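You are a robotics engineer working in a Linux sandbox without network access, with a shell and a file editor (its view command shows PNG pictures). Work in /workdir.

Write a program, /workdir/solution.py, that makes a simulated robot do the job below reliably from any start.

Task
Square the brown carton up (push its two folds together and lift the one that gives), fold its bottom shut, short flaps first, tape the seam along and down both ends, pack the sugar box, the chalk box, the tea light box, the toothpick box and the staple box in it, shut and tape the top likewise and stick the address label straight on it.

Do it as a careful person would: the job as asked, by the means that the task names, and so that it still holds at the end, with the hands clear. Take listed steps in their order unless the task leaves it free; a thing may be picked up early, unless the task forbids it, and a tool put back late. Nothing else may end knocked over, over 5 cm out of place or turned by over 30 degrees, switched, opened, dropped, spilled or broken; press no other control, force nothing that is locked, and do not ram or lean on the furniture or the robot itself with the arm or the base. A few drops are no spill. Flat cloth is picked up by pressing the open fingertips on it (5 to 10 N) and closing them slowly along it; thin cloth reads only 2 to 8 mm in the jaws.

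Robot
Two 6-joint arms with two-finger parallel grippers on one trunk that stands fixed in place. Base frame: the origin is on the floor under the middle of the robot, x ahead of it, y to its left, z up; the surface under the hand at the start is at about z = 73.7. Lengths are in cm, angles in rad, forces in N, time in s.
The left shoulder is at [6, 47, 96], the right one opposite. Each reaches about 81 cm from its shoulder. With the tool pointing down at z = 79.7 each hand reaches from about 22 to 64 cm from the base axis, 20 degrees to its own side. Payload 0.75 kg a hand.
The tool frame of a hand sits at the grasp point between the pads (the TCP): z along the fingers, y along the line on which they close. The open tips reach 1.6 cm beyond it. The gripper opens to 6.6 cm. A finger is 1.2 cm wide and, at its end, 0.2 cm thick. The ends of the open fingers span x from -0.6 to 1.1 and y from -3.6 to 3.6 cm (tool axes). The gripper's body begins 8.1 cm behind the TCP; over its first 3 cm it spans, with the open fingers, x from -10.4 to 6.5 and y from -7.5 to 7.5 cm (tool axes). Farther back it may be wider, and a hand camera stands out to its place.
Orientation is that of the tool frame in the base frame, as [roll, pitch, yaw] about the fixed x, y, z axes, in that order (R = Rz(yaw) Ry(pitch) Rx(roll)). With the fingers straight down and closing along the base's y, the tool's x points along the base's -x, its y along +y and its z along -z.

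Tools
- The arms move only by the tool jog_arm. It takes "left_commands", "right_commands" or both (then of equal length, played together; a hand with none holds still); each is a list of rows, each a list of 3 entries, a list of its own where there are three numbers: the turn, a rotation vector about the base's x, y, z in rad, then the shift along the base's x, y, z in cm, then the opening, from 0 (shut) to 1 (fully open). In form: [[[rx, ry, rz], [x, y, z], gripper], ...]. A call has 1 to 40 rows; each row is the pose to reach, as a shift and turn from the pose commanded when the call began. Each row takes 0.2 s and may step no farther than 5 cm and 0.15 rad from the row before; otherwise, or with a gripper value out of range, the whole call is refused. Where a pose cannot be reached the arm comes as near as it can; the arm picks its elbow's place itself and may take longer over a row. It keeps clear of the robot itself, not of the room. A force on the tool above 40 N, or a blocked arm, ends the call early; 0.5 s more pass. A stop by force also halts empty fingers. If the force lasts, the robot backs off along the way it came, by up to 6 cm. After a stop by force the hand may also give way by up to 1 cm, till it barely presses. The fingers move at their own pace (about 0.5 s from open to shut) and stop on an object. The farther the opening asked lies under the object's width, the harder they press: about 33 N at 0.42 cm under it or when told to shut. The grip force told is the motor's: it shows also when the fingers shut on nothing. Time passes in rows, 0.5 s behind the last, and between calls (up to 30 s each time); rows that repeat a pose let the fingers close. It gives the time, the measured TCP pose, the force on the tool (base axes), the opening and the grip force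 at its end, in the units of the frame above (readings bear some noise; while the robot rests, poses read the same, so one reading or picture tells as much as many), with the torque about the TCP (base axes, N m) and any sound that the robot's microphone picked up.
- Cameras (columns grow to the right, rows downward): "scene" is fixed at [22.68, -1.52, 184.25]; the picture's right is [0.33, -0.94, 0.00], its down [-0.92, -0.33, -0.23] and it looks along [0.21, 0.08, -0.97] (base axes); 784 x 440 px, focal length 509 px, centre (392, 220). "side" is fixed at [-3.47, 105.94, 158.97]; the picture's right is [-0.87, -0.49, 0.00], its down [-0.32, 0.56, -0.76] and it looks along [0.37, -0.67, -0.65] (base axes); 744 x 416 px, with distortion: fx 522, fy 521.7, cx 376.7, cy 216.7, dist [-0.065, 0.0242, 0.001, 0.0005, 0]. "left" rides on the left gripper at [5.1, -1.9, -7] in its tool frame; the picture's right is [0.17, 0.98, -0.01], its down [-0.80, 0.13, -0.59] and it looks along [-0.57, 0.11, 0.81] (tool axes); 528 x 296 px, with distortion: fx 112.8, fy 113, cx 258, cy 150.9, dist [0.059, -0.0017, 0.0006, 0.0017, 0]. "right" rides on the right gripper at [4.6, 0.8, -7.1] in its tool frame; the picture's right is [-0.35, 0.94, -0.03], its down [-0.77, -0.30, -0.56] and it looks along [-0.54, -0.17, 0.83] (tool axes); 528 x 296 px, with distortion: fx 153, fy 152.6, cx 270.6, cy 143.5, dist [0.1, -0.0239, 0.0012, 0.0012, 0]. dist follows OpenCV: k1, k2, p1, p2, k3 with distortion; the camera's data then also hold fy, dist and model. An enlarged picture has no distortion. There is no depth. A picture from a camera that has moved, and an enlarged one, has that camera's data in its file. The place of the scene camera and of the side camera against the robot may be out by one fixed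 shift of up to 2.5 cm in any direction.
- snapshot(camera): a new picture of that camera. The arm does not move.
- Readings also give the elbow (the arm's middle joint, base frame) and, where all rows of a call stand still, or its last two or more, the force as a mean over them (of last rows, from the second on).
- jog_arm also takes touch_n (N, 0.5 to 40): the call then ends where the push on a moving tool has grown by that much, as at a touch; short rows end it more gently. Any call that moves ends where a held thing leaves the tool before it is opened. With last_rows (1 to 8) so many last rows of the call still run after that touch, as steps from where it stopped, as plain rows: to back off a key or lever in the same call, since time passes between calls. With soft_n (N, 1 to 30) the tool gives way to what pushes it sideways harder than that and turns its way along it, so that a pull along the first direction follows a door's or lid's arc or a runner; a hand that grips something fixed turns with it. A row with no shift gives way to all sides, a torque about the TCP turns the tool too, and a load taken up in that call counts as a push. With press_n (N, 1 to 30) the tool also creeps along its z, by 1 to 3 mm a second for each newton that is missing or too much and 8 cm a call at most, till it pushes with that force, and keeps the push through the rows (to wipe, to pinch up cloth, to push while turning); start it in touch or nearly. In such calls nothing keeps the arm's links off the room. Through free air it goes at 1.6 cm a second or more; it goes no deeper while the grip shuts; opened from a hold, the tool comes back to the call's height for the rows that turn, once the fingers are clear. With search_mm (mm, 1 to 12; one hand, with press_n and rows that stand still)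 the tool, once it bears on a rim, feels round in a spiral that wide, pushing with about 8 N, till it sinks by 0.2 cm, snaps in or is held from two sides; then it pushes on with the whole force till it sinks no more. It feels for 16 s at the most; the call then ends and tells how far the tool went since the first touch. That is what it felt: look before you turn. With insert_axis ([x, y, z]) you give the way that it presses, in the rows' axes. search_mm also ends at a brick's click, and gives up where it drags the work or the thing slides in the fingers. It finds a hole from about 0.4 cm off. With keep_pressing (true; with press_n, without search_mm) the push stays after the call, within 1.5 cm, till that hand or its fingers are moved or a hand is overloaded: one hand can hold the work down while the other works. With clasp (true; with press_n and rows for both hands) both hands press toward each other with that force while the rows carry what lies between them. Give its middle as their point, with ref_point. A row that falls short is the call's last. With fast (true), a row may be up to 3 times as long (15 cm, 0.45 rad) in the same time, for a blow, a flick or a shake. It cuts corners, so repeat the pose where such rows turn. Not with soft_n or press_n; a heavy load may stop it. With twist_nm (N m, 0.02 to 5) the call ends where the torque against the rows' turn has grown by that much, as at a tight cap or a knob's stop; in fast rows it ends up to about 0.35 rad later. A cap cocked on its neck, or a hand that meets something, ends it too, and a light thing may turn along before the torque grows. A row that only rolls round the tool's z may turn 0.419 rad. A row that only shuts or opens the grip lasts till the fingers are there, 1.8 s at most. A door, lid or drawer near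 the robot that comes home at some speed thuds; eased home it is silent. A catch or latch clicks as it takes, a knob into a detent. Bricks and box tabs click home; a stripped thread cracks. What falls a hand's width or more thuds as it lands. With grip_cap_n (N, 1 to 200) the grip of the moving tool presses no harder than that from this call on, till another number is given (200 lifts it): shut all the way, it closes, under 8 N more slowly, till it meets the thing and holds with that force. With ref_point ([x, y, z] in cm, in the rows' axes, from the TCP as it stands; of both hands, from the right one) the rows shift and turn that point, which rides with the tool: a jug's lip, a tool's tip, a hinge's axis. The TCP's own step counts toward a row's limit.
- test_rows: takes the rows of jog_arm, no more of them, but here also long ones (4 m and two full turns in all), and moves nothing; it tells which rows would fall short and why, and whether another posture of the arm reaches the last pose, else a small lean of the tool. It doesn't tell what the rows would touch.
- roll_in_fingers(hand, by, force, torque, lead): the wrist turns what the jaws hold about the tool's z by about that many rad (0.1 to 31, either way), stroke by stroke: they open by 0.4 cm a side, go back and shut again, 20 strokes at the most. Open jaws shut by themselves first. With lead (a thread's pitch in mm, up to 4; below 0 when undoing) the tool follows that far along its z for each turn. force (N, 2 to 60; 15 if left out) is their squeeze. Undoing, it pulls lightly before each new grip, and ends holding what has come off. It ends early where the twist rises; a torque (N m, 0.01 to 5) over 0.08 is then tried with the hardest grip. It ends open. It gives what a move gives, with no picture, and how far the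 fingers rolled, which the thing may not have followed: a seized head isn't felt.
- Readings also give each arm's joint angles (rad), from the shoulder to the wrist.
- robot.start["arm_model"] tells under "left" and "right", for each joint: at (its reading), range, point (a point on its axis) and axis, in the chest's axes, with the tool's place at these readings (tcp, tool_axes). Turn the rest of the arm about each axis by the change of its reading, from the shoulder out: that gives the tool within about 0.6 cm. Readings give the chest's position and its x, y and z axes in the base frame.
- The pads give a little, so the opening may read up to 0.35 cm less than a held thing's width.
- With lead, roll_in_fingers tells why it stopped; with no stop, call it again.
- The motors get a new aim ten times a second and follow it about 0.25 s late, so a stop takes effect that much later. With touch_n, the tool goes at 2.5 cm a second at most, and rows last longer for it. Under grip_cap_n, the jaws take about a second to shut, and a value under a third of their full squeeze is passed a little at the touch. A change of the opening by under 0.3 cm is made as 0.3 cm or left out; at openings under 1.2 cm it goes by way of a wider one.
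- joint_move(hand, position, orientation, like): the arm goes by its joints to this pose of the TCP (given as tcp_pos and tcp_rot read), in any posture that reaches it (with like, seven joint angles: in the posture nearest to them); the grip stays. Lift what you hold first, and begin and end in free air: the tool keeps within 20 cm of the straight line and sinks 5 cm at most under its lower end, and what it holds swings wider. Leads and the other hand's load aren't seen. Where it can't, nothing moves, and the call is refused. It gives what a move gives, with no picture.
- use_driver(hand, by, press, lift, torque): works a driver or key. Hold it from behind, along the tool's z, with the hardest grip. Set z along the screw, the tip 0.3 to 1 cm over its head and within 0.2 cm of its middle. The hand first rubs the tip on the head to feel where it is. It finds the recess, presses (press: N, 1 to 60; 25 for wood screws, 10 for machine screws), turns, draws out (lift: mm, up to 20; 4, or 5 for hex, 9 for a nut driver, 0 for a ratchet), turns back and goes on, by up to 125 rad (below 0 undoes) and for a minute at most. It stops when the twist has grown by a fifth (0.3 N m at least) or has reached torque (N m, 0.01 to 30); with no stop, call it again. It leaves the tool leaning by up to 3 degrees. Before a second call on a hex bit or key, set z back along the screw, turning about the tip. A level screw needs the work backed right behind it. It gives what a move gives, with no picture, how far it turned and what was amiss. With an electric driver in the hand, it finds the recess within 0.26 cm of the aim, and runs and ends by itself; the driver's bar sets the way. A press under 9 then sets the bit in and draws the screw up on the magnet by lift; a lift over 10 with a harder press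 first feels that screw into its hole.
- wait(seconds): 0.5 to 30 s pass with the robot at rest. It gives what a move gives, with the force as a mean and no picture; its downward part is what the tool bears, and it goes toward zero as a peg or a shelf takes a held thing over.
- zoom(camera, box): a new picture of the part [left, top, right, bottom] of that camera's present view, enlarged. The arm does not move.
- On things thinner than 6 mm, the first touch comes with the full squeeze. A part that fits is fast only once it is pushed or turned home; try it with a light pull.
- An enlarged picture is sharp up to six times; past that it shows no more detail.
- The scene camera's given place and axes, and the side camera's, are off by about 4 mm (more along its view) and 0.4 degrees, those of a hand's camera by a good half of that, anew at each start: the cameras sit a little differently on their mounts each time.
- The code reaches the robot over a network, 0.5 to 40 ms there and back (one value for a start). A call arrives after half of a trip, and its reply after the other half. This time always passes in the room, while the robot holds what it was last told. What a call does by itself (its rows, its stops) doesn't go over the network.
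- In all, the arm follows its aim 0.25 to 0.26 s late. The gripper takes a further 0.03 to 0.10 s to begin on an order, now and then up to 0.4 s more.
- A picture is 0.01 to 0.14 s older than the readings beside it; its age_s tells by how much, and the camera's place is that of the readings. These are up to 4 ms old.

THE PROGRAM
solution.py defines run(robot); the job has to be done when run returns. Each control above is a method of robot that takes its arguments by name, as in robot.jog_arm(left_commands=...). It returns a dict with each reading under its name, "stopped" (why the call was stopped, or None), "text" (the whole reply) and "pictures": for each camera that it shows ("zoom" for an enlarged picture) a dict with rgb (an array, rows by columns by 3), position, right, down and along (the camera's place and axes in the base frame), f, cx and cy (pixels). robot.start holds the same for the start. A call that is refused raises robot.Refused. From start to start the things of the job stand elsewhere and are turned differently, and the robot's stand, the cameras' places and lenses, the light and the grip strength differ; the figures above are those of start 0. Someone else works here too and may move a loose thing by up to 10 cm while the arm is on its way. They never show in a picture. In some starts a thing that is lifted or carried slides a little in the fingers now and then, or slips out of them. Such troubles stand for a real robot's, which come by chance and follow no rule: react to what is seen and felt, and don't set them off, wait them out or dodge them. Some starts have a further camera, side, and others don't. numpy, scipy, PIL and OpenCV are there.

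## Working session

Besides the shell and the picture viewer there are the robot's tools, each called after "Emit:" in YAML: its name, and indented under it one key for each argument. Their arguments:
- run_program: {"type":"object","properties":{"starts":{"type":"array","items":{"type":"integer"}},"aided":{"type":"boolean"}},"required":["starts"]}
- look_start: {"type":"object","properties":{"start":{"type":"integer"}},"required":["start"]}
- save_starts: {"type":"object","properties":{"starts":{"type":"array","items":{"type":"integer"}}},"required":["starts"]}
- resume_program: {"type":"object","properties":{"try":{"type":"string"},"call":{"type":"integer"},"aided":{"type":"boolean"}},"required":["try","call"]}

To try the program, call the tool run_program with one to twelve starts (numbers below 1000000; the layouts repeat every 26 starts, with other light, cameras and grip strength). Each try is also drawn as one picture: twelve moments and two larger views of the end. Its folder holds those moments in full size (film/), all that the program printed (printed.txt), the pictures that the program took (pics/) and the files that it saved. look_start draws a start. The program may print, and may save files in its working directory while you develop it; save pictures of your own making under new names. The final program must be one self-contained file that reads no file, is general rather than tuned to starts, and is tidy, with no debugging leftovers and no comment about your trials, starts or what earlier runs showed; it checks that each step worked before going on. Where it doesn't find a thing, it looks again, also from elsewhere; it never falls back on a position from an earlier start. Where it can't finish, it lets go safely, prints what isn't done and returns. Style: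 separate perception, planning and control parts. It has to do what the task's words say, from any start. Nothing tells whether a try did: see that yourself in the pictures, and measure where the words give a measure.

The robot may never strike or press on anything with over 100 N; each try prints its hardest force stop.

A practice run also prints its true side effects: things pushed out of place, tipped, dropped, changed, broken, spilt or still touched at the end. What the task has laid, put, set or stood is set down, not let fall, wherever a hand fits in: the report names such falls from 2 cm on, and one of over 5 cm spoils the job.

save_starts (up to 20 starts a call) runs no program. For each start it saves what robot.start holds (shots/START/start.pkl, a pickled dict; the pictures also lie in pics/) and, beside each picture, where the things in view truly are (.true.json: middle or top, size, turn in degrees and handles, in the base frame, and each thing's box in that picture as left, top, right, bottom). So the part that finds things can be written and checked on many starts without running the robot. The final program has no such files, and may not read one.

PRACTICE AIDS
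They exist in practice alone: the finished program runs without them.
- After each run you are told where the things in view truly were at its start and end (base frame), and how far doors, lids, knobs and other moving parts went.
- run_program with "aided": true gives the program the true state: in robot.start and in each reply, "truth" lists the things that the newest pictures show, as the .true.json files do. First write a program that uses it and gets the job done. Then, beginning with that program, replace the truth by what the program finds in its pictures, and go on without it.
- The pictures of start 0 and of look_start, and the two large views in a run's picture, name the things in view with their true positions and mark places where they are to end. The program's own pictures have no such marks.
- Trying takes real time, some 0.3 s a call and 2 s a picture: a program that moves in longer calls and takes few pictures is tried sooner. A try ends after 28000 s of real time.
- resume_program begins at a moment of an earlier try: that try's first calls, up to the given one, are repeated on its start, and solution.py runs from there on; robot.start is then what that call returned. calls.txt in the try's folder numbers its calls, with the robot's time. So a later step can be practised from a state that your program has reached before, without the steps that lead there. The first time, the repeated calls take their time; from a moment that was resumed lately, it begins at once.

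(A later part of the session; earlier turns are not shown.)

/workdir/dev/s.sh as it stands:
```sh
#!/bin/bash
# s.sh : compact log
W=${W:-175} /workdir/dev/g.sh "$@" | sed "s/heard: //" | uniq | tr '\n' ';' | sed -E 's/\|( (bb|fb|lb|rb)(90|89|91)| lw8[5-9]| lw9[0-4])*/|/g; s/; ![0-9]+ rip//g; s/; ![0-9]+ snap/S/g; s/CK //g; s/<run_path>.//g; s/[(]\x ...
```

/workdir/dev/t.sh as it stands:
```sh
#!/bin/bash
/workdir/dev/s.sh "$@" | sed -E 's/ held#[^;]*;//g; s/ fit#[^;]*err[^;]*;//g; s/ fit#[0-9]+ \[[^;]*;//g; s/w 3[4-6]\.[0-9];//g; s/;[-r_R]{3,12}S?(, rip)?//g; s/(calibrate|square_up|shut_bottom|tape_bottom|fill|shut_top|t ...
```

Emit:
run_program:
  starts: [1029,1030,1031,1032,1033,1034,1035,1036,1037,1038,1039,1040]
  aided: true

```text
start 1029: the program ran to its end; ended at 1570 s after 745 calls; force stops 0; side effects: none; picture: runs/148_start1029/film.png
truly, at the start (base frame, cm): sugar box middle [35.4, 35.3, 74.9], turned -95.0 degrees; brown carton inside top [47.1, 1.1, 80.9], turned -85.0 degrees; chalk box middle [60.1, 21.1, 74.2], turned -98.0 degrees; tea light box middle [37.0, 22.0, 74.8], turned -94.0 degrees; toothpick box middle [46.2, 30.4, 74.8], turned -74.0 degrees; staple box middle [33.3, 10.6, 74.4], turned 108.0 degrees; address label middle [52.7, -50.7, 80.6], turned -90.0 degrees; brown carton back bottom flap middle [44.0, -14.2, 74.2], turned to 0.0 degrees (shut 90.0, open 0.0); brown carton left bottom flap middle [42.9, 3.7, 73.9], turned to 0.0 degrees (shut 90.0, open 0.0); brown carton front bottom flap middle [42.7, 0.7, 73.3], turned to 0.0 degrees (shut 90.0, open 0.0); brown carton left wall middle [51.3, 4.5, 73.9], turned to 2.0 degrees (shut 90.0, open 0.0); brown carton back wall middle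 [52.9, -13.5, 74.2], turned to 178.0 degrees (shut 90.0, open 0.0); brown carton right wall middle [53.1, -16.5, 73.5], turned to 2.0 degrees (shut 90.0, open 0.0); brown carton left top flap middle [59.8, 5.2, 73.9], turned to 0.0 degrees (shut 90.0, open 0.0); brown carton front top flap middle [60.4, 2.2, 73.3], turned to 0.0 degrees (shut 90.0, open 0.0); brown carton back top flap middle [61.7, -12.7, 74.2], turned to 0.0 degrees (shut 90.0, open 0.0)
truly, at the end (base frame, cm): brown carton middle [46.4, 9.4, 78.3], turned -37.0 degrees; sugar box middle [41.0, 2.9, 75.2], turned -126.0 degrees; brown carton inside top [41.8, 3.3, 73.9], turned -37.0 degrees; chalk box middle [41.1, 3.1, 78.1], turned -126.0 degrees; tea light box middle [46.5, -0.9, 75.5], turned 54.0 degrees; toothpick box middle [34.4, 6.9, 75.5], turned -128.0 degrees; staple box middle [42.5, 4.7, 80.5], turned 53.0 degrees; address label middle [40.0, 0.3, 83.6], turned 55.0 degrees
truly, parts that move: brown carton back bottom flap turns from 90 (shut) to 0 (open) degrees: 0 at the start, -0.3 to 90.3 on the way, 90 at the end; brown carton left bottom flap turns from 90 (shut) to 0 (open) degrees: 0 at the start, -14 to 130.2 on the way, 89.7 at the end; brown carton front bottom flap turns from 90 (shut) to 0 (open) degrees: 0 at the start, 0 to 90.3 on the way, 90 at the end; brown carton left wall turns from 90 (shut) to 0 (open) degrees: 2 at the start, 2 to 135 on the way, 90.8 at the end; brown carton back wall turns from 90 (shut) to 0 (open) degrees: 178 at the start, 45 to 178 on the way, 89.2 at the end; brown carton right wall turns from 90 (shut) to 0 (open) degrees: 2 at the start, 2 to 135 on the way, 90.8 at the end; brown carton left top flap turns from 90 (shut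) to 0 (open) degrees: 0 at the start, -13.3 to 128.9 on the way, 90 at the end; brown carton front top flap turns from 90 (shut) to 0 (open) degrees: 0 at the start, -4.9 to 90.3 on the way, 90.2 at the end

start 1030: the program ran to its end; ended at 1560 s after 725 calls; force stops 0; side effects: none; picture: runs/148_start1030/film.png
truly, at the start (base frame, cm): brown carton middle [47.4, 14.0, 73.4], turned -100.0 degrees; sugar box middle [67.3, 17.7, 75.1], turned 91.0 degrees; brown carton inside top [43.0, 14.7, 81.1], turned -100.0 degrees; chalk box middle [39.8, 37.4, 74.4], turned 96.0 degrees; tea light box middle [31.5, 13.0, 75.0], turned 86.0 degrees; toothpick box middle [34.0, 28.6, 75.0], turned -34.0 degrees; staple box middle [52.9, 45.8, 74.6], turned -88.0 degrees; address label middle [55.0, -39.7, 80.8], turned -110.0 degrees; brown carton back bottom flap middle [36.1, 0.6, 74.3], turned to 0.0 degrees (shut 90.0, open 0.0); brown carton back wall middle [44.9, -0.8, 74.3], turned to 178.0 degrees (shut 90.0, open 0.0); brown carton back top flap middle [53.6, -2.3, 74.3], turned to 0.0 degrees (shut 90.0, open 0.0); brown carton front bottom flap middle [38.6, 15.4, 73.4], turned to 0.0 degrees (shut 90.0, open 0.0); red tape gun middle [45.4, -24.2, 76.2], turned 10.0 degrees; brown carton left bottom flap middle [39.5, 18.3, 74.1], turned to 0.0 degrees (shut 90.0, open 0.0); brown carton left wall middle [47.9, 16.9, 74.1], turned to 2.0 degrees (shut 90.0, open 0.0); brown carton front top flap middle [56.1, 12.5, 73.4], turned to 0.0 degrees (shut 90.0, open 0.0)
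truly, at the end (base frame, cm): brown carton middle [45.4, 10.3, 78.5], turned -38.0 degrees; sugar box middle [39.7, 4.0, 75.4], turned 52.0 degrees; brown carton inside top [40.6, 4.3, 74.0], turned -38.0 degrees; chalk box middle [40.2, 4.1, 78.3], turned 52.0 degrees; tea light box middle [45.1, 0.3, 75.7], turned 52.0 degrees; toothpick box middle [33.4, 8.4, 75.7], turned -129.0 degrees; staple box middle [41.4, 5.6, 80.7], turned -127.0 degrees; address label middle [38.9, 1.7, 83.7], turned 55.0 degrees
truly, parts that move: brown carton back bottom flap turns from 90 (shut) to 0 (open) degrees: 0 at the start, 0 to 90.3 on the way, 90 at the end; brown carton back wall turns from 90 (shut) to 0 (open) degrees: 178 at the start, 45 to 178 on the way, 89.3 at the end; brown carton back top flap turns from 90 (shut) to 0 (open) degrees: 0 at the start, -98.8 to 90.3 on the way, 90.3 at the end; brown carton front bottom flap turns from 90 (shut) to 0 (open) degrees: 0 at the start, -0.4 to 90.3 on the way, 90 at the end; brown carton left bottom flap turns from 90 (shut) to 0 (open) degrees: 0 at the start, -13.9 to 129.3 on the way, 89.7 at the end; brown carton left wall turns from 90 (shut) to 0 (open) degrees: 2 at the start, 2 to 135 on the way, 90.7 at the end; brown carton front top flap turns from 90 (shut) to 0 (open) degrees: 0 at the start, -4.8 to 90.3 on the way, 90.2 at the end; brown carton left top flap turns from 90 (shut) to 0 (open) degrees: 0 at the start, -13.5 to 130.2 on the way, 90 at the end

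start 1031: the program ran to its end; ended at 1532 s after 723 calls; force stops 0; side effects: none; picture: runs/148_start1031/film.png
truly, at the start (base frame, cm): brown carton middle [45.7, 2.5, 73.5], turned -80.0 degrees; sugar box middle [64.3, 25.3, 75.2], turned -65.0 degrees; brown carton inside top [41.3, 1.7, 81.2], turned -80.0 degrees; chalk box middle [52.6, 22.8, 74.5], turned -86.0 degrees; tea light box middle [45.8, 31.1, 75.1], turned -101.0 degrees; toothpick box middle [40.5, 44.0, 75.1], turned -41.0 degrees; staple box middle [55.0, 42.6, 74.7], turned 52.0 degrees; address label middle [52.6, -49.5, 80.9], turned -108.0 degrees; brown carton back bottom flap middle [39.6, -13.9, 74.5], turned to 0.0 degrees (shut 90.0, open 0.0); brown carton front bottom flap middle [36.9, 0.9, 73.5], turned to 0.0 degrees (shut 90.0, open 0.0); brown carton left bottom flap middle [36.8, 3.9, 74.2], turned to 0.0 degrees (shut 90.0, open 0.0); brown carton left wall middle [45.1, 5.4, 74.2], turned to 2.0 degrees (shut 90.0, open 0.0); brown carton back wall middle [48.3, -12.3, 74.5], turned to 178.0 degrees (shut 90.0, open 0.0); brown carton left top flap middle [53.5, 7.0, 74.2], turned to 0.0 degrees (shut 90.0, open 0.0); brown carton front top flap middle [54.4, 4.1, 73.5], turned to 0.0 degrees (shut 90.0, open 0.0); brown carton back top flap middle [57.1, -10.7, 74.5], turned to 0.0 degrees (shut 90.0, open 0.0)
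truly, at the end (base frame, cm): brown carton middle [47.6, 10.3, 78.6], turned -38.0 degrees; sugar box middle [42.3, 3.4, 75.5], turned -126.0 degrees; brown carton inside top [42.9, 4.2, 74.1], turned -38.0 degrees; chalk box middle [42.4, 3.6, 78.4], turned -127.0 degrees; tea light box middle [47.7, -0.3, 75.8], turned -125.0 degrees; toothpick box middle [36.1, 8.5, 75.8], turned -127.0 degrees; staple box middle [43.9, 5.3, 80.8], turned -125.0 degrees; address label middle [41.8, 1.3, 83.9], turned 54.0 degrees
truly, parts that move: brown carton back bottom flap turns from 90 (shut) to 0 (open) degrees: 0 at the start, -0.9 to 90.3 on the way, 90 at the end; brown carton front bottom flap turns from 90 (shut) to 0 (open) degrees: 0 at the start, 0 to 90.3 on the way, 90 at the end; brown carton left bottom flap turns from 90 (shut) to 0 (open) degrees: 0 at the start, -12.6 to 128.2 on the way, 89.7 at the end; brown carton left wall turns from 90 (shut) to 0 (open) degrees: 2 at the start, 2 to 135 on the way, 89.4 at the end; brown carton back wall turns from 90 (shut) to 0 (open) degrees: 178 at the start, 45 to 178 on the way, 90.6 at the end; brown carton left top flap turns from 90 (shut) to 0 (open) degrees: 0 at the start, -12.6 to 124.8 on the way, 90 at the end; brown carton front top flap turns from 90 (shut) to 0 (open) degrees: 0 at the start, -4.3 to 90.3 on the way, 90.2 at the end; brown carton back top flap turns from 90 (shut) to 0 (open) degrees: 0 at the start, -96.2 to 90.3 on the way, 90.3 at the end

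start 1032: the program ran to its end; ended at 1721 s after 864 calls; force stops 0; side effects: none; picture: runs/148_start1032/film.png
truly, at the start (base frame, cm): brown carton middle [46.1, 15.1, 73.5], turned -104.0 degrees; sugar box middle [58.1, 31.8, 75.1], turned 43.0 degrees; brown carton inside top [41.8, 16.2, 81.2], turned -104.0 degrees; chalk box middle [65.6, 15.1, 74.4], turned 61.0 degrees; tea light box middle [50.9, 48.5, 75.0], turned -110.0 degrees; toothpick box middle [45.1, 36.9, 75.0], turned 15.0 degrees; staple box middle [64.5, 41.4, 74.6], turned -37.0 degrees; address label middle [41.4, -36.5, 80.9], turned -104.0 degrees; brown carton back bottom flap middle [33.9, 2.7, 74.4], turned to 0.0 degrees (shut 90.0, open 0.0); brown carton back wall middle [42.5, 0.5, 74.4], turned to 178.0 degrees (shut 90.0, open 0.0); brown carton left bottom flap middle [38.6, 20.1, 74.2], turned to 0.0 degrees (shut 90.0, open 0.0); red tape gun middle [38.6, -18.1, 76.2], turned 13.0 degrees; brown carton back top flap middle [51.1, -1.6, 74.4], turned to 0.0 degrees (shut 90.0, open 0.0); brown carton front bottom flap middle [37.5, 17.2, 73.5], turned to 0.0 degrees (shut 90.0, open 0.0); brown carton left wall middle [46.9, 18.0, 74.2], turned to 2.0 degrees (shut 90.0, open 0.0); brown carton front top flap middle [54.8, 12.9, 73.5], turned to 0.0 degrees (shut 90.0, open 0.0)
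truly, at the end (base frame, cm): brown carton middle [46.0, 17.1, 78.6], turned -39.0 degrees; sugar box middle [40.2, 10.5, 75.5], turned -128.0 degrees; brown carton inside top [41.1, 11.1, 74.1], turned -39.0 degrees; chalk box middle [40.1, 10.7, 78.4], turned 52.0 degrees; tea light box middle [46.2, 6.3, 75.8], turned 52.0 degrees; toothpick box middle [34.7, 15.4, 75.8], turned 51.0 degrees; staple box middle [41.8, 13.0, 80.8], turned 52.0 degrees; address label middle [39.0, 8.7, 83.8], turned 51.0 degrees
truly, parts that move: brown carton back bottom flap turns from 90 (shut) to 0 (open) degrees: 0 at the start, -0.4 to 90.3 on the way, 90 at the end; brown carton back wall turns from 90 (shut) to 0 (open) degrees: 178 at the start, 45 to 178 on the way, 87.8 at the end; brown carton left bottom flap turns from 90 (shut) to 0 (open) degrees: 0 at the start, -13.2 to 128.8 on the way, 89.7 at the end; brown carton back top flap turns from 90 (shut) to 0 (open) degrees: 0 at the start, -97.3 to 90.3 on the way, 90.3 at the end; brown carton front bottom flap turns from 90 (shut) to 0 (open) degrees: 0 at the start, 0 to 90.3 on the way, 90 at the end; brown carton left wall turns from 90 (shut) to 0 (open) degrees: 2 at the start, 2 to 135 on the way, 92.2 at the end; brown carton front top flap turns from 90 (shut) to 0 (open) degrees: 0 at the start, -4.9 to 90.3 on the way, 90.2 at the end; brown carton left top flap turns from 90 (shut) to 0 (open) degrees: 0 at the start, -12.7 to 129.6 on the way, 90 at the end

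start 1033: the program ran to its end; ended at 984 s after 478 calls; force stops 0; side effects: none; picture: runs/148_start1033/film.png
truly, at the start (base frame, cm): brown carton middle [40.2, 15.2, 75.1], turned -78.0 degrees; sugar box middle [34.8, 46.0, 76.7], turned 119.0 degrees; brown carton inside top [35.8, 14.2, 82.7], turned -78.0 degrees; chalk box middle [47.5, 35.4, 76.0], turned 5.0 degrees; tea light box middle [24.8, 46.2, 76.6], turned -142.0 degrees; toothpick box middle [22.1, 31.8, 76.6], turned -83.0 degrees; staple box middle [36.4, 29.0, 76.2], turned -114.0 degrees; address label middle [49.9, -34.1, 82.4], turned -86.0 degrees; brown carton back bottom flap middle [34.7, -1.3, 76.0], turned to 0.0 degrees (shut 90.0, open 0.0); brown carton front bottom flap middle [31.5, 13.3, 75.1], turned to 0.0 degrees (shut 90.0, open 0.0); brown carton left bottom flap middle [31.2, 16.3, 75.7], turned to 0.0 degrees (shut 90.0, open 0.0); brown carton back wall middle [43.4, 0.5, 76.0], turned to 178.0 degrees (shut 90.0, open 0.0); brown carton left wall middle [39.5, 18.1, 75.7], turned to 2.0 degrees (shut 90.0, open 0.0); brown carton back top flap middle [52.0, 2.4, 76.0], turned to 0.0 degrees (shut 90.0, open 0.0); brown carton front top flap middle [48.9, 17.1, 75.1], turned to 0.0 degrees (shut 90.0, open 0.0); brown carton left top flap middle [47.9, 19.9, 75.7], turned to 0.0 degrees (shut 90.0, open 0.0)
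truly, at the end (base frame, cm): brown carton middle [41.0, 5.8, 80.1], turned -41.0 degrees; sugar box middle [34.8, 46.0, 76.7], turned 119.0 degrees; brown carton inside top [36.1, 0.0, 75.7], turned -41.0 degrees; chalk box middle [47.5, 35.4, 76.0], turned 5.0 degrees; tea light box middle [24.8, 46.2, 76.6], turned -142.0 degrees; toothpick box middle [30.6, 4.0, 77.3], turned -137.0 degrees; staple box middle [47.3, 44.2, 76.2], turned -3.0 degrees; address label middle [49.9, -34.1, 82.4], turned -86.0 degrees; brown carton left top flap middle [27.6, 7.2, 88.6], turned to -0.9 degrees (shut 90.0, open 0.0); brown carton left wall middle [27.7, 7.1, 80.1], turned to 92.4 degrees (shut 90.0, open 0.0); brown carton left bottom flap middle [30.5, 4.5, 75.4], turned to 89.8 degrees (shut 90.0, open 0.0); brown carton front top flap middle [41.1, 5.9, 89.0], turned to -1.4 degrees (shut 90.0, open 0.0)
truly, parts that move: brown carton back bottom flap turns from 90 (shut) to 0 (open) degrees: 0 at the start, -1.3 to 90.3 on the way, 90.1 at the end; brown carton front bottom flap turns from 90 (shut) to 0 (open) degrees: 0 at the start, 0 to 90.3 on the way, 90.1 at the end; brown carton left bottom flap turns from 90 (shut) to 0 (open) degrees: 0 at the start, -15 to 127 on the way, 89.8 at the end; brown carton back wall turns from 90 (shut) to 0 (open) degrees: 178 at the start, 45 to 178 on the way, 87.6 at the end; brown carton left wall turns from 90 (shut) to 0 (open) degrees: 2 at the start, 2 to 135 on the way, 92.4 at the end; brown carton back top flap turns from 90 (shut) to 0 (open) degrees: 0 at the start, -99.2 to 1.7 on the way, -58.7 at the end; brown carton front top flap turns from 90 (shut) to 0 (open) degrees: 0 at the start, -5.6 to 0.9 on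 the way, -1.4 at the end; brown carton left top flap turns from 90 (shut) to 0 (open) degrees: 0 at the start, -13.2 to 0 on the way, -0.9 at the end

start 1034: the program ran to its end; ended at 723 s after 318 calls; force stops 0; side effects: none; picture: runs/148_start1034/film.png
truly, at the start (base frame, cm): brown carton middle [46.6, 2.3, 74.0], turned -98.0 degrees; sugar box middle [34.5, 44.3, 75.6], turned -142.0 degrees; brown carton inside top [42.2, 2.9, 81.7], turned -98.0 degrees; chalk box middle [38.3, 25.6, 74.9], turned 102.0 degrees; tea light box middle [25.4, 33.4, 75.5], turned 112.0 degrees; toothpick box middle [29.8, 18.8, 75.5], turned -47.0 degrees; staple box middle [52.2, 25.6, 75.1], turned 176.0 degrees; address label middle [52.6, -46.8, 81.3], turned -100.0 degrees; brown carton back bottom flap middle [35.7, -11.3, 74.9], turned to 0.0 degrees (shut 90.0, open 0.0); brown carton front bottom flap middle [37.8, 3.6, 74.0], turned to 0.0 degrees (shut 90.0, open 0.0); brown carton left bottom flap middle [38.6, 6.5, 74.6], turned to 0.0 degrees (shut 90.0, open 0.0); brown carton right bottom flap middle [35.7, -14.3, 74.3], turned to -0.0 degrees (shut 90.0, open 0.0); brown carton back wall middle [44.5, -12.5, 74.9], turned to 178.0 degrees (shut 90.0, open 0.0); brown carton left wall middle [47.1, 5.3, 74.6], turned to 2.0 degrees (shut 90.0, open 0.0); brown carton back top flap middle [53.3, -13.8, 74.9], turned to 0.0 degrees (shut 90.0, open 0.0); brown carton front top flap middle [55.4, 1.1, 74.0], turned to 0.0 degrees (shut 90.0, open 0.0)
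truly, at the end (base frame, cm): brown carton middle [43.1, 6.4, 79.1], turned -41.0 degrees; sugar box middle [34.5, 44.3, 75.6], turned -142.0 degrees; brown carton inside top [38.1, 0.6, 74.6], turned -41.0 degrees; chalk box middle [38.3, 25.6, 74.9], turned 102.0 degrees; tea light box middle [25.4, 33.4, 75.5], turned 112.0 degrees; toothpick box middle [29.3, 23.6, 75.5], turned 13.0 degrees; staple box middle [53.2, 27.8, 75.1], turned 157.0 degrees; address label middle [52.6, -46.8, 81.3], turned -100.0 degrees; brown carton front top flap middle [43.1, 6.3, 87.9], turned to 1.4 degrees (shut 90.0, open 0.0); brown carton left top flap middle [29.9, 7.6, 87.6], turned to -0.9 degrees (shut 90.0, open 0.0); brown carton right top flap middle [46.2, -6.4, 87.6], turned to -1.0 degrees (shut 90.0, open 0.0); brown carton front bottom flap middle [40.7, 3.5, 74.0], turned to 90.2 degrees (shut 90.0, open 0.0); brown carton left wall middle [30.0, 7.6, 79.1], turned to 90.4 degrees (shut 90.0, open 0.0); brown carton back top flap middle [33.1, -5.1, 87.9], turned to 1.1 degrees (shut 90.0, open 0.0); brown carton left bottom flap middle [32.9, 5.1, 74.4], turned to 89.9 degrees (shut 90.0, open 0.0); brown carton right wall middle [46.2, -6.4, 79.1], turned to 90.4 degrees (shut 90.0, open 0.0)
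truly, parts that move: brown carton back bottom flap turns from 90 (shut) to 0 (open) degrees: 0 at the start, 0 to 90.3 on the way, 90.3 at the end; brown carton front bottom flap turns from 90 (shut) to 0 (open) degrees: 0 at the start, 0 to 90.3 on the way, 90.2 at the end; brown carton left bottom flap turns from 90 (shut) to 0 (open) degrees: 0 at the start, -14.5 to 128.9 on the way, 89.9 at the end; brown carton right bottom flap turns from 90 (shut) to 0 (open) degrees: -0 at the start, -13.2 to 129.1 on the way, 89.9 at the end; brown carton back wall turns from 90 (shut) to 0 (open) degrees: 178 at the start, 45 to 178 on the way, 89.5 at the end; brown carton left wall turns from 90 (shut) to 0 (open) degrees: 2 at the start, 2 to 135 on the way, 90.4 at the end; brown carton back top flap turns from 90 (shut) to 0 (open) degrees: 0 at the start, 0 to 1.5 on the way, 1.1 at the end; brown carton front top flap turns from 90 (shut) to 0 (open) degrees: 0 at the start, -0.6 to 2 on the way, 1.4 at the end

start 1035: the program ran to its end; ended at 1736 s after 789 calls; force stops 0; side effects: none; picture: runs/148_start1035/film.png
truly, at the start (base frame, cm): brown carton middle [49.1, -12.5, 74.6], turned -111.0 degrees; sugar box middle [49.1, 11.1, 76.2], turned 82.0 degrees; brown carton inside top [45.0, -10.9, 82.3], turned -111.0 degrees; chalk box middle [58.6, 3.4, 75.5], turned -129.0 degrees; tea light box middle [44.2, 25.7, 76.1], turned 10.0 degrees; toothpick box middle [32.6, -6.5, 76.1], turned 31.0 degrees; staple box middle [53.4, 20.5, 75.7], turned -2.0 degrees; address label middle [36.5, -62.9, 81.9], turned -123.0 degrees; brown carton left bottom flap middle [42.3, -6.6, 75.2], turned to 0.0 degrees (shut 90.0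, open 0.0); brown carton front bottom flap middle [40.8, -9.3, 74.6], turned to 0.0 degrees (shut 90.0, open 0.0); brown carton back bottom flap middle [35.4, -23.3, 75.5], turned to 0.0 degrees (shut 90.0, open 0.0); brown carton left wall middle [50.2, -9.7, 75.2], turned to 2.0 degrees (shut 90.0, open 0.0); brown carton right bottom flap middle [34.7, -26.2, 74.8], turned to -0.0 degrees (shut 90.0, open 0.0); brown carton back wall middle [43.7, -26.5, 75.5], turned to 178.0 degrees (shut 90.0, open 0.0); brown carton left top flap middle [58.1, -12.8, 75.2], turned to 0.0 degrees (shut 90.0, open 0.0); brown carton back top flap middle [51.9, -29.7, 75.5], turned to 0.0 degrees (shut 90.0, open 0.0)
truly, at the end (base frame, cm): brown carton middle [45.7, 10.6, 79.6], turned -37.0 degrees; sugar box middle [40.6, 4.1, 76.6], turned 54.0 degrees; brown carton inside top [41.1, 4.5, 75.2], turned -37.0 degrees; chalk box middle [41.0, 4.3, 79.5], turned -126.0 degrees; tea light box middle [46.3, -0.2, 76.8], turned -129.0 degrees; toothpick box middle [33.9, 8.3, 76.8], turned 53.0 degrees; staple box middle [42.1, 6.1, 81.9], turned -124.0 degrees; address label middle [39.7, 1.8, 84.9], turned 53.0 degrees; label feeder middle [38.7, -64.3, 78.2], turned -123.0 degrees
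truly, parts that move: brown carton left bottom flap turns from 90 (shut) to 0 (open) degrees: 0 at the start, -14.7 to 126.6 on the way, 89.7 at the end; brown carton front bottom flap turns from 90 (shut) to 0 (open) degrees: 0 at the start, 0 to 90.3 on the way, 90 at the end; brown carton back bottom flap turns from 90 (shut) to 0 (open) degrees: 0 at the start, -1.5 to 90.3 on the way, 90 at the end; brown carton left wall turns from 90 (shut) to 0 (open) degrees: 2 at the start, 2 to 135 on the way, 90 at the end; brown carton right bottom flap turns from 90 (shut) to 0 (open) degrees: -0 at the start, -13.4 to 128 on the way, 89.7 at the end; brown carton back wall turns from 90 (shut) to 0 (open) degrees: 178 at the start, 45 to 178 on the way, 90 at the end; brown carton left top flap turns from 90 (shut) to 0 (open) degrees: 0 at the start, -12.9 to 124.9 on the way, 90 at the end; brown carton back top flap turns from 90 (shut) to 0 (open) degrees: 0 at the start, -96.6 to 90.3 on the way, 90.3 at the end

start 1036: the program ran to its end; ended at 1625 s after 787 calls; force stops 0; side effects: none; picture: runs/148_start1036/film.png
truly, at the start (base frame, cm): brown carton middle [42.2, 9.2, 73.9], turned -76.0 degrees; sugar box middle [47.5, 36.4, 75.5], turned -23.0 degrees; brown carton inside top [37.9, 8.1, 81.6], turned -76.0 degrees; chalk box middle [69.3, 20.4, 74.8], turned -27.0 degrees; tea light box middle [66.8, 34.8, 75.4], turned 170.0 degrees; toothpick box middle [54.3, 49.9, 75.4], turned 127.0 degrees; staple box middle [33.6, 37.3, 75.0], turned 71.0 degrees; address label middle [41.0, -37.3, 81.2], turned -86.0 degrees; brown carton back bottom flap middle [37.3, -7.5, 74.7], turned to 0.1 degrees (shut 90.0,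 open 0.0); brown carton front bottom flap middle [33.6, 7.0, 73.9], turned to 0.0 degrees (shut 90.0, open 0.0); brown carton left bottom flap middle [33.2, 10.0, 74.5], turned to 0.0 degrees (shut 90.0, open 0.0); brown carton back wall middle [46.0, -5.3, 74.7], turned to 178.0 degrees (shut 90.0, open 0.0); brown carton left wall middle [41.5, 12.1, 74.5], turned to 2.0 degrees (shut 90.0, open 0.0); brown carton left top flap middle [49.7, 14.2, 74.5], turned to 0.0 degrees (shut 90.0, open 0.0); brown carton back top flap middle [54.6, -3.1, 74.7], turned to 0.0 degrees (shut 90.0, open 0.0); brown carton front top flap middle [50.8, 11.4, 73.9], turned to 0.0 degrees (shut 90.0, open 0.0)
truly, at the end (base frame, cm): brown carton middle [46.4, 11.5, 78.9], turned -34.0 degrees; sugar box middle [41.0, 4.0, 75.8], turned -123.0 degrees; brown carton inside top [42.2, 5.1, 74.4], turned -34.0 degrees; chalk box middle [41.3, 4.5, 78.7], turned -123.0 degrees; tea light box middle [46.5, 0.2, 76.1], turned 57.0 degrees; toothpick box middle [34.4, 8.6, 76.1], turned 54.0 degrees; staple box middle [42.4, 6.1, 81.1], turned 57.0 degrees; address label middle [40.3, 2.9, 84.1], turned 56.0 degrees
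truly, parts that move: brown carton back bottom flap turns from 90 (shut) to 0 (open) degrees: 0.1 at the start, -1.5 to 90.3 on the way, 90 at the end; brown carton front bottom flap turns from 90 (shut) to 0 (open) degrees: 0 at the start, 0 to 90.3 on the way, 90 at the end; brown carton left bottom flap turns from 90 (shut) to 0 (open) degrees: 0 at the start, -15.8 to 126 on the way, 89.7 at the end; brown carton back wall turns from 90 (shut) to 0 (open) degrees: 178 at the start, 45 to 178 on the way, 87.8 at the end; brown carton left wall turns from 90 (shut) to 0 (open) degrees: 2 at the start, 2 to 135 on the way, 92.2 at the end; brown carton left top flap turns from 90 (shut) to 0 (open) degrees: 0 at the start, -14 to 125.8 on the way, 90 at the end; brown carton back top flap turns from 90 (shut) to 0 (open) degrees: 0 at the start, -100 to 90.3 on the way, 90.3 at the end; brown carton front top flap turns from 90 (shut) to 0 (open) degrees: 0 at the start, -5.2 to 90.3 on the way, 90.2 at the end

start 1037: the program ran to its end; ended at 1606 s after 771 calls; force stops 0; side effects: none; picture: runs/148_start1037/film.png
truly, at the start (base frame, cm): brown carton middle [34.3, 5.3, 73.9], turned -69.0 degrees; sugar box middle [45.8, 32.7, 75.5], turned 20.0 degrees; brown carton inside top [30.1, 3.7, 81.6], turned -69.0 degrees; chalk box middle [49.3, 47.3, 74.8], turned 96.0 degrees; tea light box middle [30.0, 31.5, 75.4], turned 124.0 degrees; toothpick box middle [28.4, 41.7, 75.4], turned -155.0 degrees; staple box middle [33.8, 22.1, 75.0], turned 49.0 degrees; address label middle [54.8, -43.1, 81.3], turned -41.0 degrees; brown carton left bottom flap middle [25.3, 5.1, 74.6], turned to 0.0 degrees (shut 90.0, open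 0.0); brown carton front bottom flap middle [26.0, 2.1, 73.9], turned to 0.0 degrees (shut 90.0, open 0.0); brown carton left top flap middle [41.2, 11.1, 74.6], turned to 0.0 degrees (shut 90.0, open 0.0); brown carton back bottom flap middle [31.2, -11.9, 74.8], turned to 0.0 degrees (shut 90.0, open 0.0); brown carton left wall middle [33.2, 8.1, 74.6], turned to 2.0 degrees (shut 90.0, open 0.0); brown carton back wall middle [39.6, -8.7, 74.8], turned to 178.0 degrees (shut 90.0, open 0.0); brown carton front top flap middle [42.6, 8.4, 73.9], turned to 0.0 degrees (shut 90.0, open 0.0); brown carton back top flap middle [47.9, -5.6, 74.8], turned to 0.0 degrees (shut 90.0, open 0.0)
truly, at the end (base frame, cm): brown carton middle [45.0, 10.1, 79.0], turned -38.0 degrees; sugar box middle [39.5, 4.3, 75.9], turned -129.0 degrees; brown carton inside top [40.2, 4.1, 74.5], turned -38.0 degrees; chalk box middle [39.9, 4.2, 78.8], turned 52.0 degrees; tea light box middle [44.5, -0.4, 76.2], turned 51.0 degrees; toothpick box middle [33.1, 8.6, 76.2], turned 50.0 degrees; staple box middle [40.4, 5.0, 81.2], turned -127.0 degrees; address label middle [38.3, 1.6, 84.2], turned 53.0 degrees
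truly, parts that move: brown carton left bottom flap turns from 90 (shut) to 0 (open) degrees: 0 at the start, -15.9 to 128.1 on the way, 89.7 at the end; brown carton front bottom flap turns from 90 (shut) to 0 (open) degrees: 0 at the start, -0.1 to 90.3 on the way, 90 at the end; brown carton left top flap turns from 90 (shut) to 0 (open) degrees: 0 at the start, -13.9 to 124.7 on the way, 90 at the end; brown carton back bottom flap turns from 90 (shut) to 0 (open) degrees: 0 at the start, -1.5 to 90.3 on the way, 90 at the end; brown carton left wall turns from 90 (shut) to 0 (open) degrees: 2 at the start, 2 to 135 on the way, 92.3 at the end; brown carton back wall turns from 90 (shut) to 0 (open) degrees: 178 at the start, 45 to 178 on the way, 87.7 at the end; brown carton front top flap turns from 90 (shut) to 0 (open) degrees: 0 at the start, -5.2 to 90.3 on the way, 90.2 at the end; brown carton back top flap turns from 90 (shut) to 0 (open) degrees: 0 at the start, -97.1 to 90.3 on the way, 90.3 at the end

start 1038: the program ran to its end; ended at 1842 s after 830 calls; force stops 0; side effects: none; picture: runs/148_start1038/film.png
truly, at the start (base frame, cm): brown carton middle [37.6, 2.9, 73.2], turned -85.0 degrees; sugar box middle [43.7, 44.3, 74.8], turned 167.0 degrees; brown carton inside top [33.1, 2.5, 80.9], turned -85.0 degrees; chalk box middle [58.7, 28.7, 74.1], turned -83.0 degrees; tea light box middle [43.3, 22.5, 74.7], turned -92.0 degrees; toothpick box middle [55.9, 11.4, 74.7], turned -70.0 degrees; staple box middle [33.0, 29.8, 74.3], turned -55.0 degrees; address label middle [35.2, -49.6, 80.6], turned -127.0 degrees; brown carton back bottom flap middle [30.0, -12.8, 74.1], turned to 0.0 degrees (shut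 90.0, open 0.0); brown carton back wall middle [38.9, -12.0, 74.1], turned to 178.0 degrees (shut 90.0, open 0.0); brown carton front bottom flap middle [28.7, 2.2, 73.2], turned to 0.0 degrees (shut 90.0, open 0.0); brown carton left bottom flap middle [28.9, 5.2, 73.9], turned to 0.0 degrees (shut 90.0, open 0.0); brown carton left wall middle [37.3, 5.9, 73.9], turned to 2.0 degrees (shut 90.0, open 0.0); brown carton back top flap middle [47.7, -11.2, 74.1], turned to 0.0 degrees (shut 90.0, open 0.0); brown carton front top flap middle [46.4, 3.7, 73.2], turned to 0.0 degrees (shut 90.0, open 0.0); brown carton left top flap middle [45.8, 6.7, 73.9], turned to 0.0 degrees (shut 90.0, open 0.0)
truly, at the end (base frame, cm): brown carton middle [44.5, 11.0, 78.3], turned -37.0 degrees; sugar box middle [39.4, 4.8, 75.2], turned 53.0 degrees; brown carton inside top [39.9, 4.9, 73.8], turned -37.0 degrees; chalk box middle [39.3, 4.7, 78.1], turned -126.0 degrees; tea light box middle [44.6, 0.5, 75.5], turned -127.0 degrees; toothpick box middle [33.0, 9.4, 75.5], turned -126.0 degrees; staple box middle [40.7, 6.4, 80.5], turned -126.0 degrees; address label middle [38.0, 2.4, 83.5], turned 54.0 degrees
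truly, parts that move: brown carton back bottom flap turns from 90 (shut) to 0 (open) degrees: 0 at the start, -0.9 to 90.3 on the way, 90 at the end; brown carton back wall turns from 90 (shut) to 0 (open) degrees: 178 at the start, 45 to 178 on the way, 87.8 at the end; brown carton front bottom flap turns from 90 (shut) to 0 (open) degrees: 0 at the start, 0 to 90.3 on the way, 90 at the end; brown carton left bottom flap turns from 90 (shut) to 0 (open) degrees: 0 at the start, -15.2 to 127.3 on the way, 89.7 at the end; brown carton left wall turns from 90 (shut) to 0 (open) degrees: 2 at the start, 2 to 135 on the way, 92.2 at the end; brown carton back top flap turns from 90 (shut) to 0 (open) degrees: 0 at the start, -97.2 to 90.3 on the way, 90.3 at the end; brown carton front top flap turns from 90 (shut) to 0 (open) degrees: 0 at the start, -4.7 to 90.3 on the way, 90.2 at the end; brown carton left top flap turns from 90 (shut) to 0 (open) degrees: 0 at the start, -13.7 to 125.1 on the way, 90 at the end

start 1039: the program ran to its end; ended at 1634 s after 748 calls; force stops 0; side effects: none; picture: runs/148_start1039/film.png
truly, at the start (base frame, cm): brown carton middle [38.2, 11.3, 75.2], turned -86.0 degrees; sugar box middle [29.0, 32.9, 76.8], turned 89.0 degrees; brown carton inside top [33.7, 11.0, 82.8], turned -86.0 degrees; chalk box middle [41.4, 45.3, 76.1], turned -132.0 degrees; tea light box middle [42.6, 28.1, 76.7], turned -57.0 degrees; toothpick box middle [51.9, 40.7, 76.7], turned 73.0 degrees; staple box middle [55.2, 30.1, 76.3], turned -160.0 degrees; address label middle [55.3, -39.1, 82.5], turned -81.0 degrees; brown carton back bottom flap middle [30.2, -4.2, 76.1], turned to 0.0 degrees (shut 90.0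, open 0.0); brown carton right bottom flap middle [30.8, -7.2, 75.4], turned to -0.0 degrees (shut 90.0, open 0.0); brown carton front bottom flap middle [29.3, 10.8, 75.2], turned to 0.0 degrees (shut 90.0, open 0.0); brown carton back wall middle [39.1, -3.7, 76.1], turned to 178.0 degrees (shut 90.0, open 0.0); brown carton left bottom flap middle [29.5, 13.8, 75.8], turned to 0.0 degrees (shut 90.0, open 0.0); brown carton right wall middle [39.3, -6.7, 75.4], turned to 2.0 degrees (shut 90.0, open 0.0); brown carton left wall middle [38.0, 14.3, 75.8], turned to 2.0 degrees (shut 90.0, open 0.0); brown carton back top flap middle [48.0, -3.1, 76.1], turned to 0.0 degrees (shut 90.0, open 0.0)
truly, at the end (base frame, cm): brown carton middle [45.8, 11.1, 80.2], turned -36.0 degrees; sugar box middle [40.6, 4.7, 77.1], turned 55.0 degrees; brown carton inside top [41.3, 4.9, 75.8], turned -36.0 degrees; chalk box middle [40.8, 4.9, 80.0], turned 55.0 degrees; tea light box middle [46.1, 0.7, 77.4], turned -126.0 degrees; toothpick box middle [34.1, 9.3, 77.4], turned -128.0 degrees; staple box middle [41.7, 6.5, 82.4], turned 56.0 degrees; address label middle [39.6, 2.4, 85.5], turned 54.0 degrees
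truly, parts that move: brown carton back bottom flap turns from 90 (shut) to 0 (open) degrees: 0 at the start, -0.3 to 90.3 on the way, 90 at the end; brown carton right bottom flap turns from 90 (shut) to 0 (open) degrees: -0 at the start, -13.8 to 129.5 on the way, 89.7 at the end; brown carton front bottom flap turns from 90 (shut) to 0 (open) degrees: 0 at the start, 0 to 90.3 on the way, 90 at the end; brown carton back wall turns from 90 (shut) to 0 (open) degrees: 178 at the start, 45 to 178 on the way, 87.8 at the end; brown carton left bottom flap turns from 90 (shut) to 0 (open) degrees: 0 at the start, -14.4 to 124.6 on the way, 89.7 at the end; brown carton right wall turns from 90 (shut) to 0 (open) degrees: 2 at the start, 2 to 135 on the way, 92.2 at the end; brown carton left wall turns from 90 (shut) to 0 (open) degrees: 2 at the start, 2 to 135 on the way, 92.2 at the end; brown carton back top flap turns from 90 (shut) to 0 (open) degrees: 0 at the start, -97.9 to 90.3 on the way, 90.3 at the end

start 1040: the program ran to its end; ended at 1629 s after 748 calls; force stops 0; side effects: none; picture: runs/148_start1040/film.png
truly, at the start (base frame, cm): brown carton middle [38.5, 12.1, 73.4], turned -75.0 degrees; sugar box middle [33.9, 26.1, 75.0], turned 23.0 degrees; brown carton inside top [34.2, 10.9, 81.1], turned -75.0 degrees; chalk box middle [33.9, 38.5, 74.3], turned -164.0 degrees; tea light box middle [56.4, 30.6, 74.9], turned -141.0 degrees; toothpick box middle [51.7, 38.8, 74.9], turned 162.0 degrees; staple box middle [33.5, 50.5, 74.5], turned -70.0 degrees; address label middle [51.0, -40.3, 80.8], turned -72.0 degrees; brown carton back bottom flap middle [33.8, -4.7, 74.3], turned to 0.0 degrees (shut 90.0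, open 0.0); brown carton back wall middle [42.3, -2.4, 74.3], turned to 178.0 degrees (shut 90.0, open 0.0); brown carton front bottom flap middle [29.9, 9.8, 73.4], turned to 0.0 degrees (shut 90.0, open 0.0); brown carton back top flap middle [50.9, -0.1, 74.3], turned to 0.0 degrees (shut 90.0, open 0.0); brown carton left bottom flap middle [29.5, 12.8, 74.1], turned to 0.0 degrees (shut 90.0, open 0.0); brown carton left wall middle [37.7, 15.0, 74.1], turned to 2.0 degrees (shut 90.0, open 0.0); brown carton front top flap middle [47.1, 14.3, 73.4], turned to 0.0 degrees (shut 90.0, open 0.0); brown carton left top flap middle [45.9, 17.2, 74.1], turned to 0.0 degrees (shut 90.0, open 0.0)
truly, at the end (base frame, cm): brown carton middle [45.5, 9.5, 78.5], turned -41.0 degrees; sugar box middle [40.2, 4.0, 75.4], turned -131.0 degrees; brown carton inside top [40.4, 3.7, 74.0], turned -41.0 degrees; chalk box middle [40.4, 4.1, 78.3], turned 50.0 degrees; tea light box middle [45.3, -1.1, 75.7], turned 51.0 degrees; toothpick box middle [33.8, 7.4, 75.7], turned 50.0 degrees; staple box middle [41.6, 5.7, 80.7], turned -131.0 degrees; address label middle [38.4, 1.6, 83.7], turned 49.0 degrees
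truly, parts that move: brown carton back bottom flap turns from 90 (shut) to 0 (open) degrees: 0 at the start, -1.4 to 90.3 on the way, 90 at the end; brown carton back wall turns from 90 (shut) to 0 (open) degrees: 178 at the start, 45 to 178 on the way, 87.8 at the end; brown carton front bottom flap turns from 90 (shut) to 0 (open) degrees: 0 at the start, 0 to 90.3 on the way, 90 at the end; brown carton back top flap turns from 90 (shut) to 0 (open) degrees: 0 at the start, -98.7 to 90.3 on the way, 90.3 at the end; brown carton left bottom flap turns from 90 (shut) to 0 (open) degrees: 0 at the start, -15.7 to 127.3 on the way, 89.7 at the end; brown carton left wall turns from 90 (shut) to 0 (open) degrees: 2 at the start, 2 to 135 on the way, 92.2 at the end; brown carton front top flap turns from 90 (shut) to 0 (open) degrees: 0 at the start, -4.8 to 90.3 on the way, 90.2 at the end; brown carton left top flap turns from 90 (shut) to 0 (open) degrees: 0 at the start, -13.1 to 125.8 on the way, 90 at the end
```

```bash
cd /workdir && dev/t.sh | cut -c1-700
```

```text
runs/148_start1029;64;124;187;276; !329 stopped in row 3 (left hand): the held thing left the tool; the commanded pose is now the ; !330 stopped (left hand): the held thing left the tool; the commanded pose is now the measured stopped (left hand): the held thing left the tool; the commanded pose is now th;again;504; !506 left hand  (row 37: the arm can't take that pose from this posture; short by 0.5 cm and 0.017 rad) [-0.72, -0.35, 1; !507 left hand  (row 1: the arm can't take that pose from this posture; short by 1.6 cm and 0.087 rad) [-0.72, -0.35, 1.6;557;658;710;732;label [-3.5 -0.6 5.1] 2.0 [83.5, 83.6]
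runs/148_start1030;66;116;178;266;MOVED#386 sugar box [67.3 17.7 75.1] [60 18.5 75.1]; !432 stopped in row 3 (left hand): the held thing left the tool; the commanded pose is now the ;again;491;541; !556 right hand  (row 11: the arm can't take that pose from this posture; short by 1.2 cm and 0.07 rad) [1.44, -0.21, 1.;LOW agreed 24/28 #591;642;695;712;label [-3.5 -0.4 5.3] 3.0 [83.7, 83.8]
runs/148_start1031;65;105;167;253;MOVED#445 staple box [55 42.6 74.7] [52.8 41.4 74.7];MOVED#446 staple box [52.8 41.4 74.7] [47.4 38.2 74.7];again: the staple box is not where it was seen.;479;540;638;692;710;label [-3 -0.9 5.3] 2.0 [83.8, 83.9]
runs/148_start1032;68;145;207; !292 right hand  (row 4: the arm can't take that pose from this posture; short by 0.8 cm and 0.052 rad) [1.42, -0.17, 1.7;302; !448 stopped in row 3 (left hand): the held thing left the tool; the commanded pose is now the ; !449 stopped (left hand): the held thing left the tool; the commanded pose is now the measured stopped (left hand): the held thing left the tool; the commanded pose is now th;again;MOVED#496 chalk box [65.6 15.1 74.4] [59 18.9 74.4];579; !581 left hand  (row 33: the arm can't take that pose from this posture; short by 1.8 cm and 0.087 rad) [-0.68, -0.09, 1; !584 left hand  (row 7: the arm can't take that pose from this posture; short by 1.2 
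runs/148_start1033;65;127;189; !205 right hand  (row 11: the arm can't take that pose from this posture; short by 0.9 cm and 0.052 rad) [1.45, -0.2, 1.;280;LOW relook tea light box #394;again: the tea light box cannot be gripped where it lies now.;LOW relook tea light box #419;again: the tea light box cannot be gripped where it lies now.;LOW relook tea light box #459;again: the tea light box is not where it was seen.;FAIL [steps fill pack persist <lambda> fetch_box ('_tb2', 2778)] Halt: the tea light box cannot be
runs/148_start1034;65;123;185;271;again: a flap was missed.;again: a flap was missed.;FAIL [steps fill persist splay_near_flap grip_flaps check] Halt: a flap was missed
runs/148_start1035;63;MOVED#93 chalk box [58.6 3.4 75.5] [52.5 8.5 75.5];168;231;LOW agreed 23/28 #288;331;MOVED#478 chalk box [67.8 34.8 75.5] [70.6 30.5 75.5];MOVED#479 chalk box [70.6 30.5 75.5] [71.9 28.4 75.5];548;598; !679 right hand  (row 4: the arm would meet the robot's body; short by 0.3 cm and 0.0 rad) [-0.75, 0.94, 1.01, -1.07, 0.7S;707;759;776;label [-3 -0.7 5] 0.0 [84.9, 84.9]
runs/148_start1036;69;119;192;280;543;593;LOW agreed 25/28 #644;694;748;772;label [-2.8 0.1 4.9] 0.0 [84.1, 84.2]
runs/148_start1037;70;MOVED#83 staple box [33.8 22.1 75] [35.6 23.3 75];MOVED#85 staple box [35.6 23.3 75] [38.3 25.3 75];154;216;308;528;578;679;733;756;label [-3.7 -0.3 5.2] 1.0 [84.2, 84.3]
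runs/148_start1038;66;125;187;276;482;530;again: there is no place where the tape gun reaches the carton's second end.S;746;799;817;label [-3.6 0.1 5.1] 1.0 [83.5, 83.6]
runs/148_start1039;66;143;205;LOW agreed 26/28 #252;293;MOVED#440 chalk box [41.4 45.3 76.1] [43.5 39.1 76.1];again: the fingers came down on something at the chalk box.;502;552;649;701;735;label [-2.6 -0.9 5.1] 0.0 [85.4, 85.5]
runs/148_start1040;65;112;185;LOW agreed 27/28 #235;274;MOVED#359 tea light box [56.4 30.6 74.9] [60 26.1 74.9];MOVED#360 tea light box [60 26.1 74.9] [62.2 23.3 74.9];again: the tea light box cannot be gripped where it lies now.;506;554;653;705;735;label [-3 0.2 5] 0.0 [83.7, 83.8];
```

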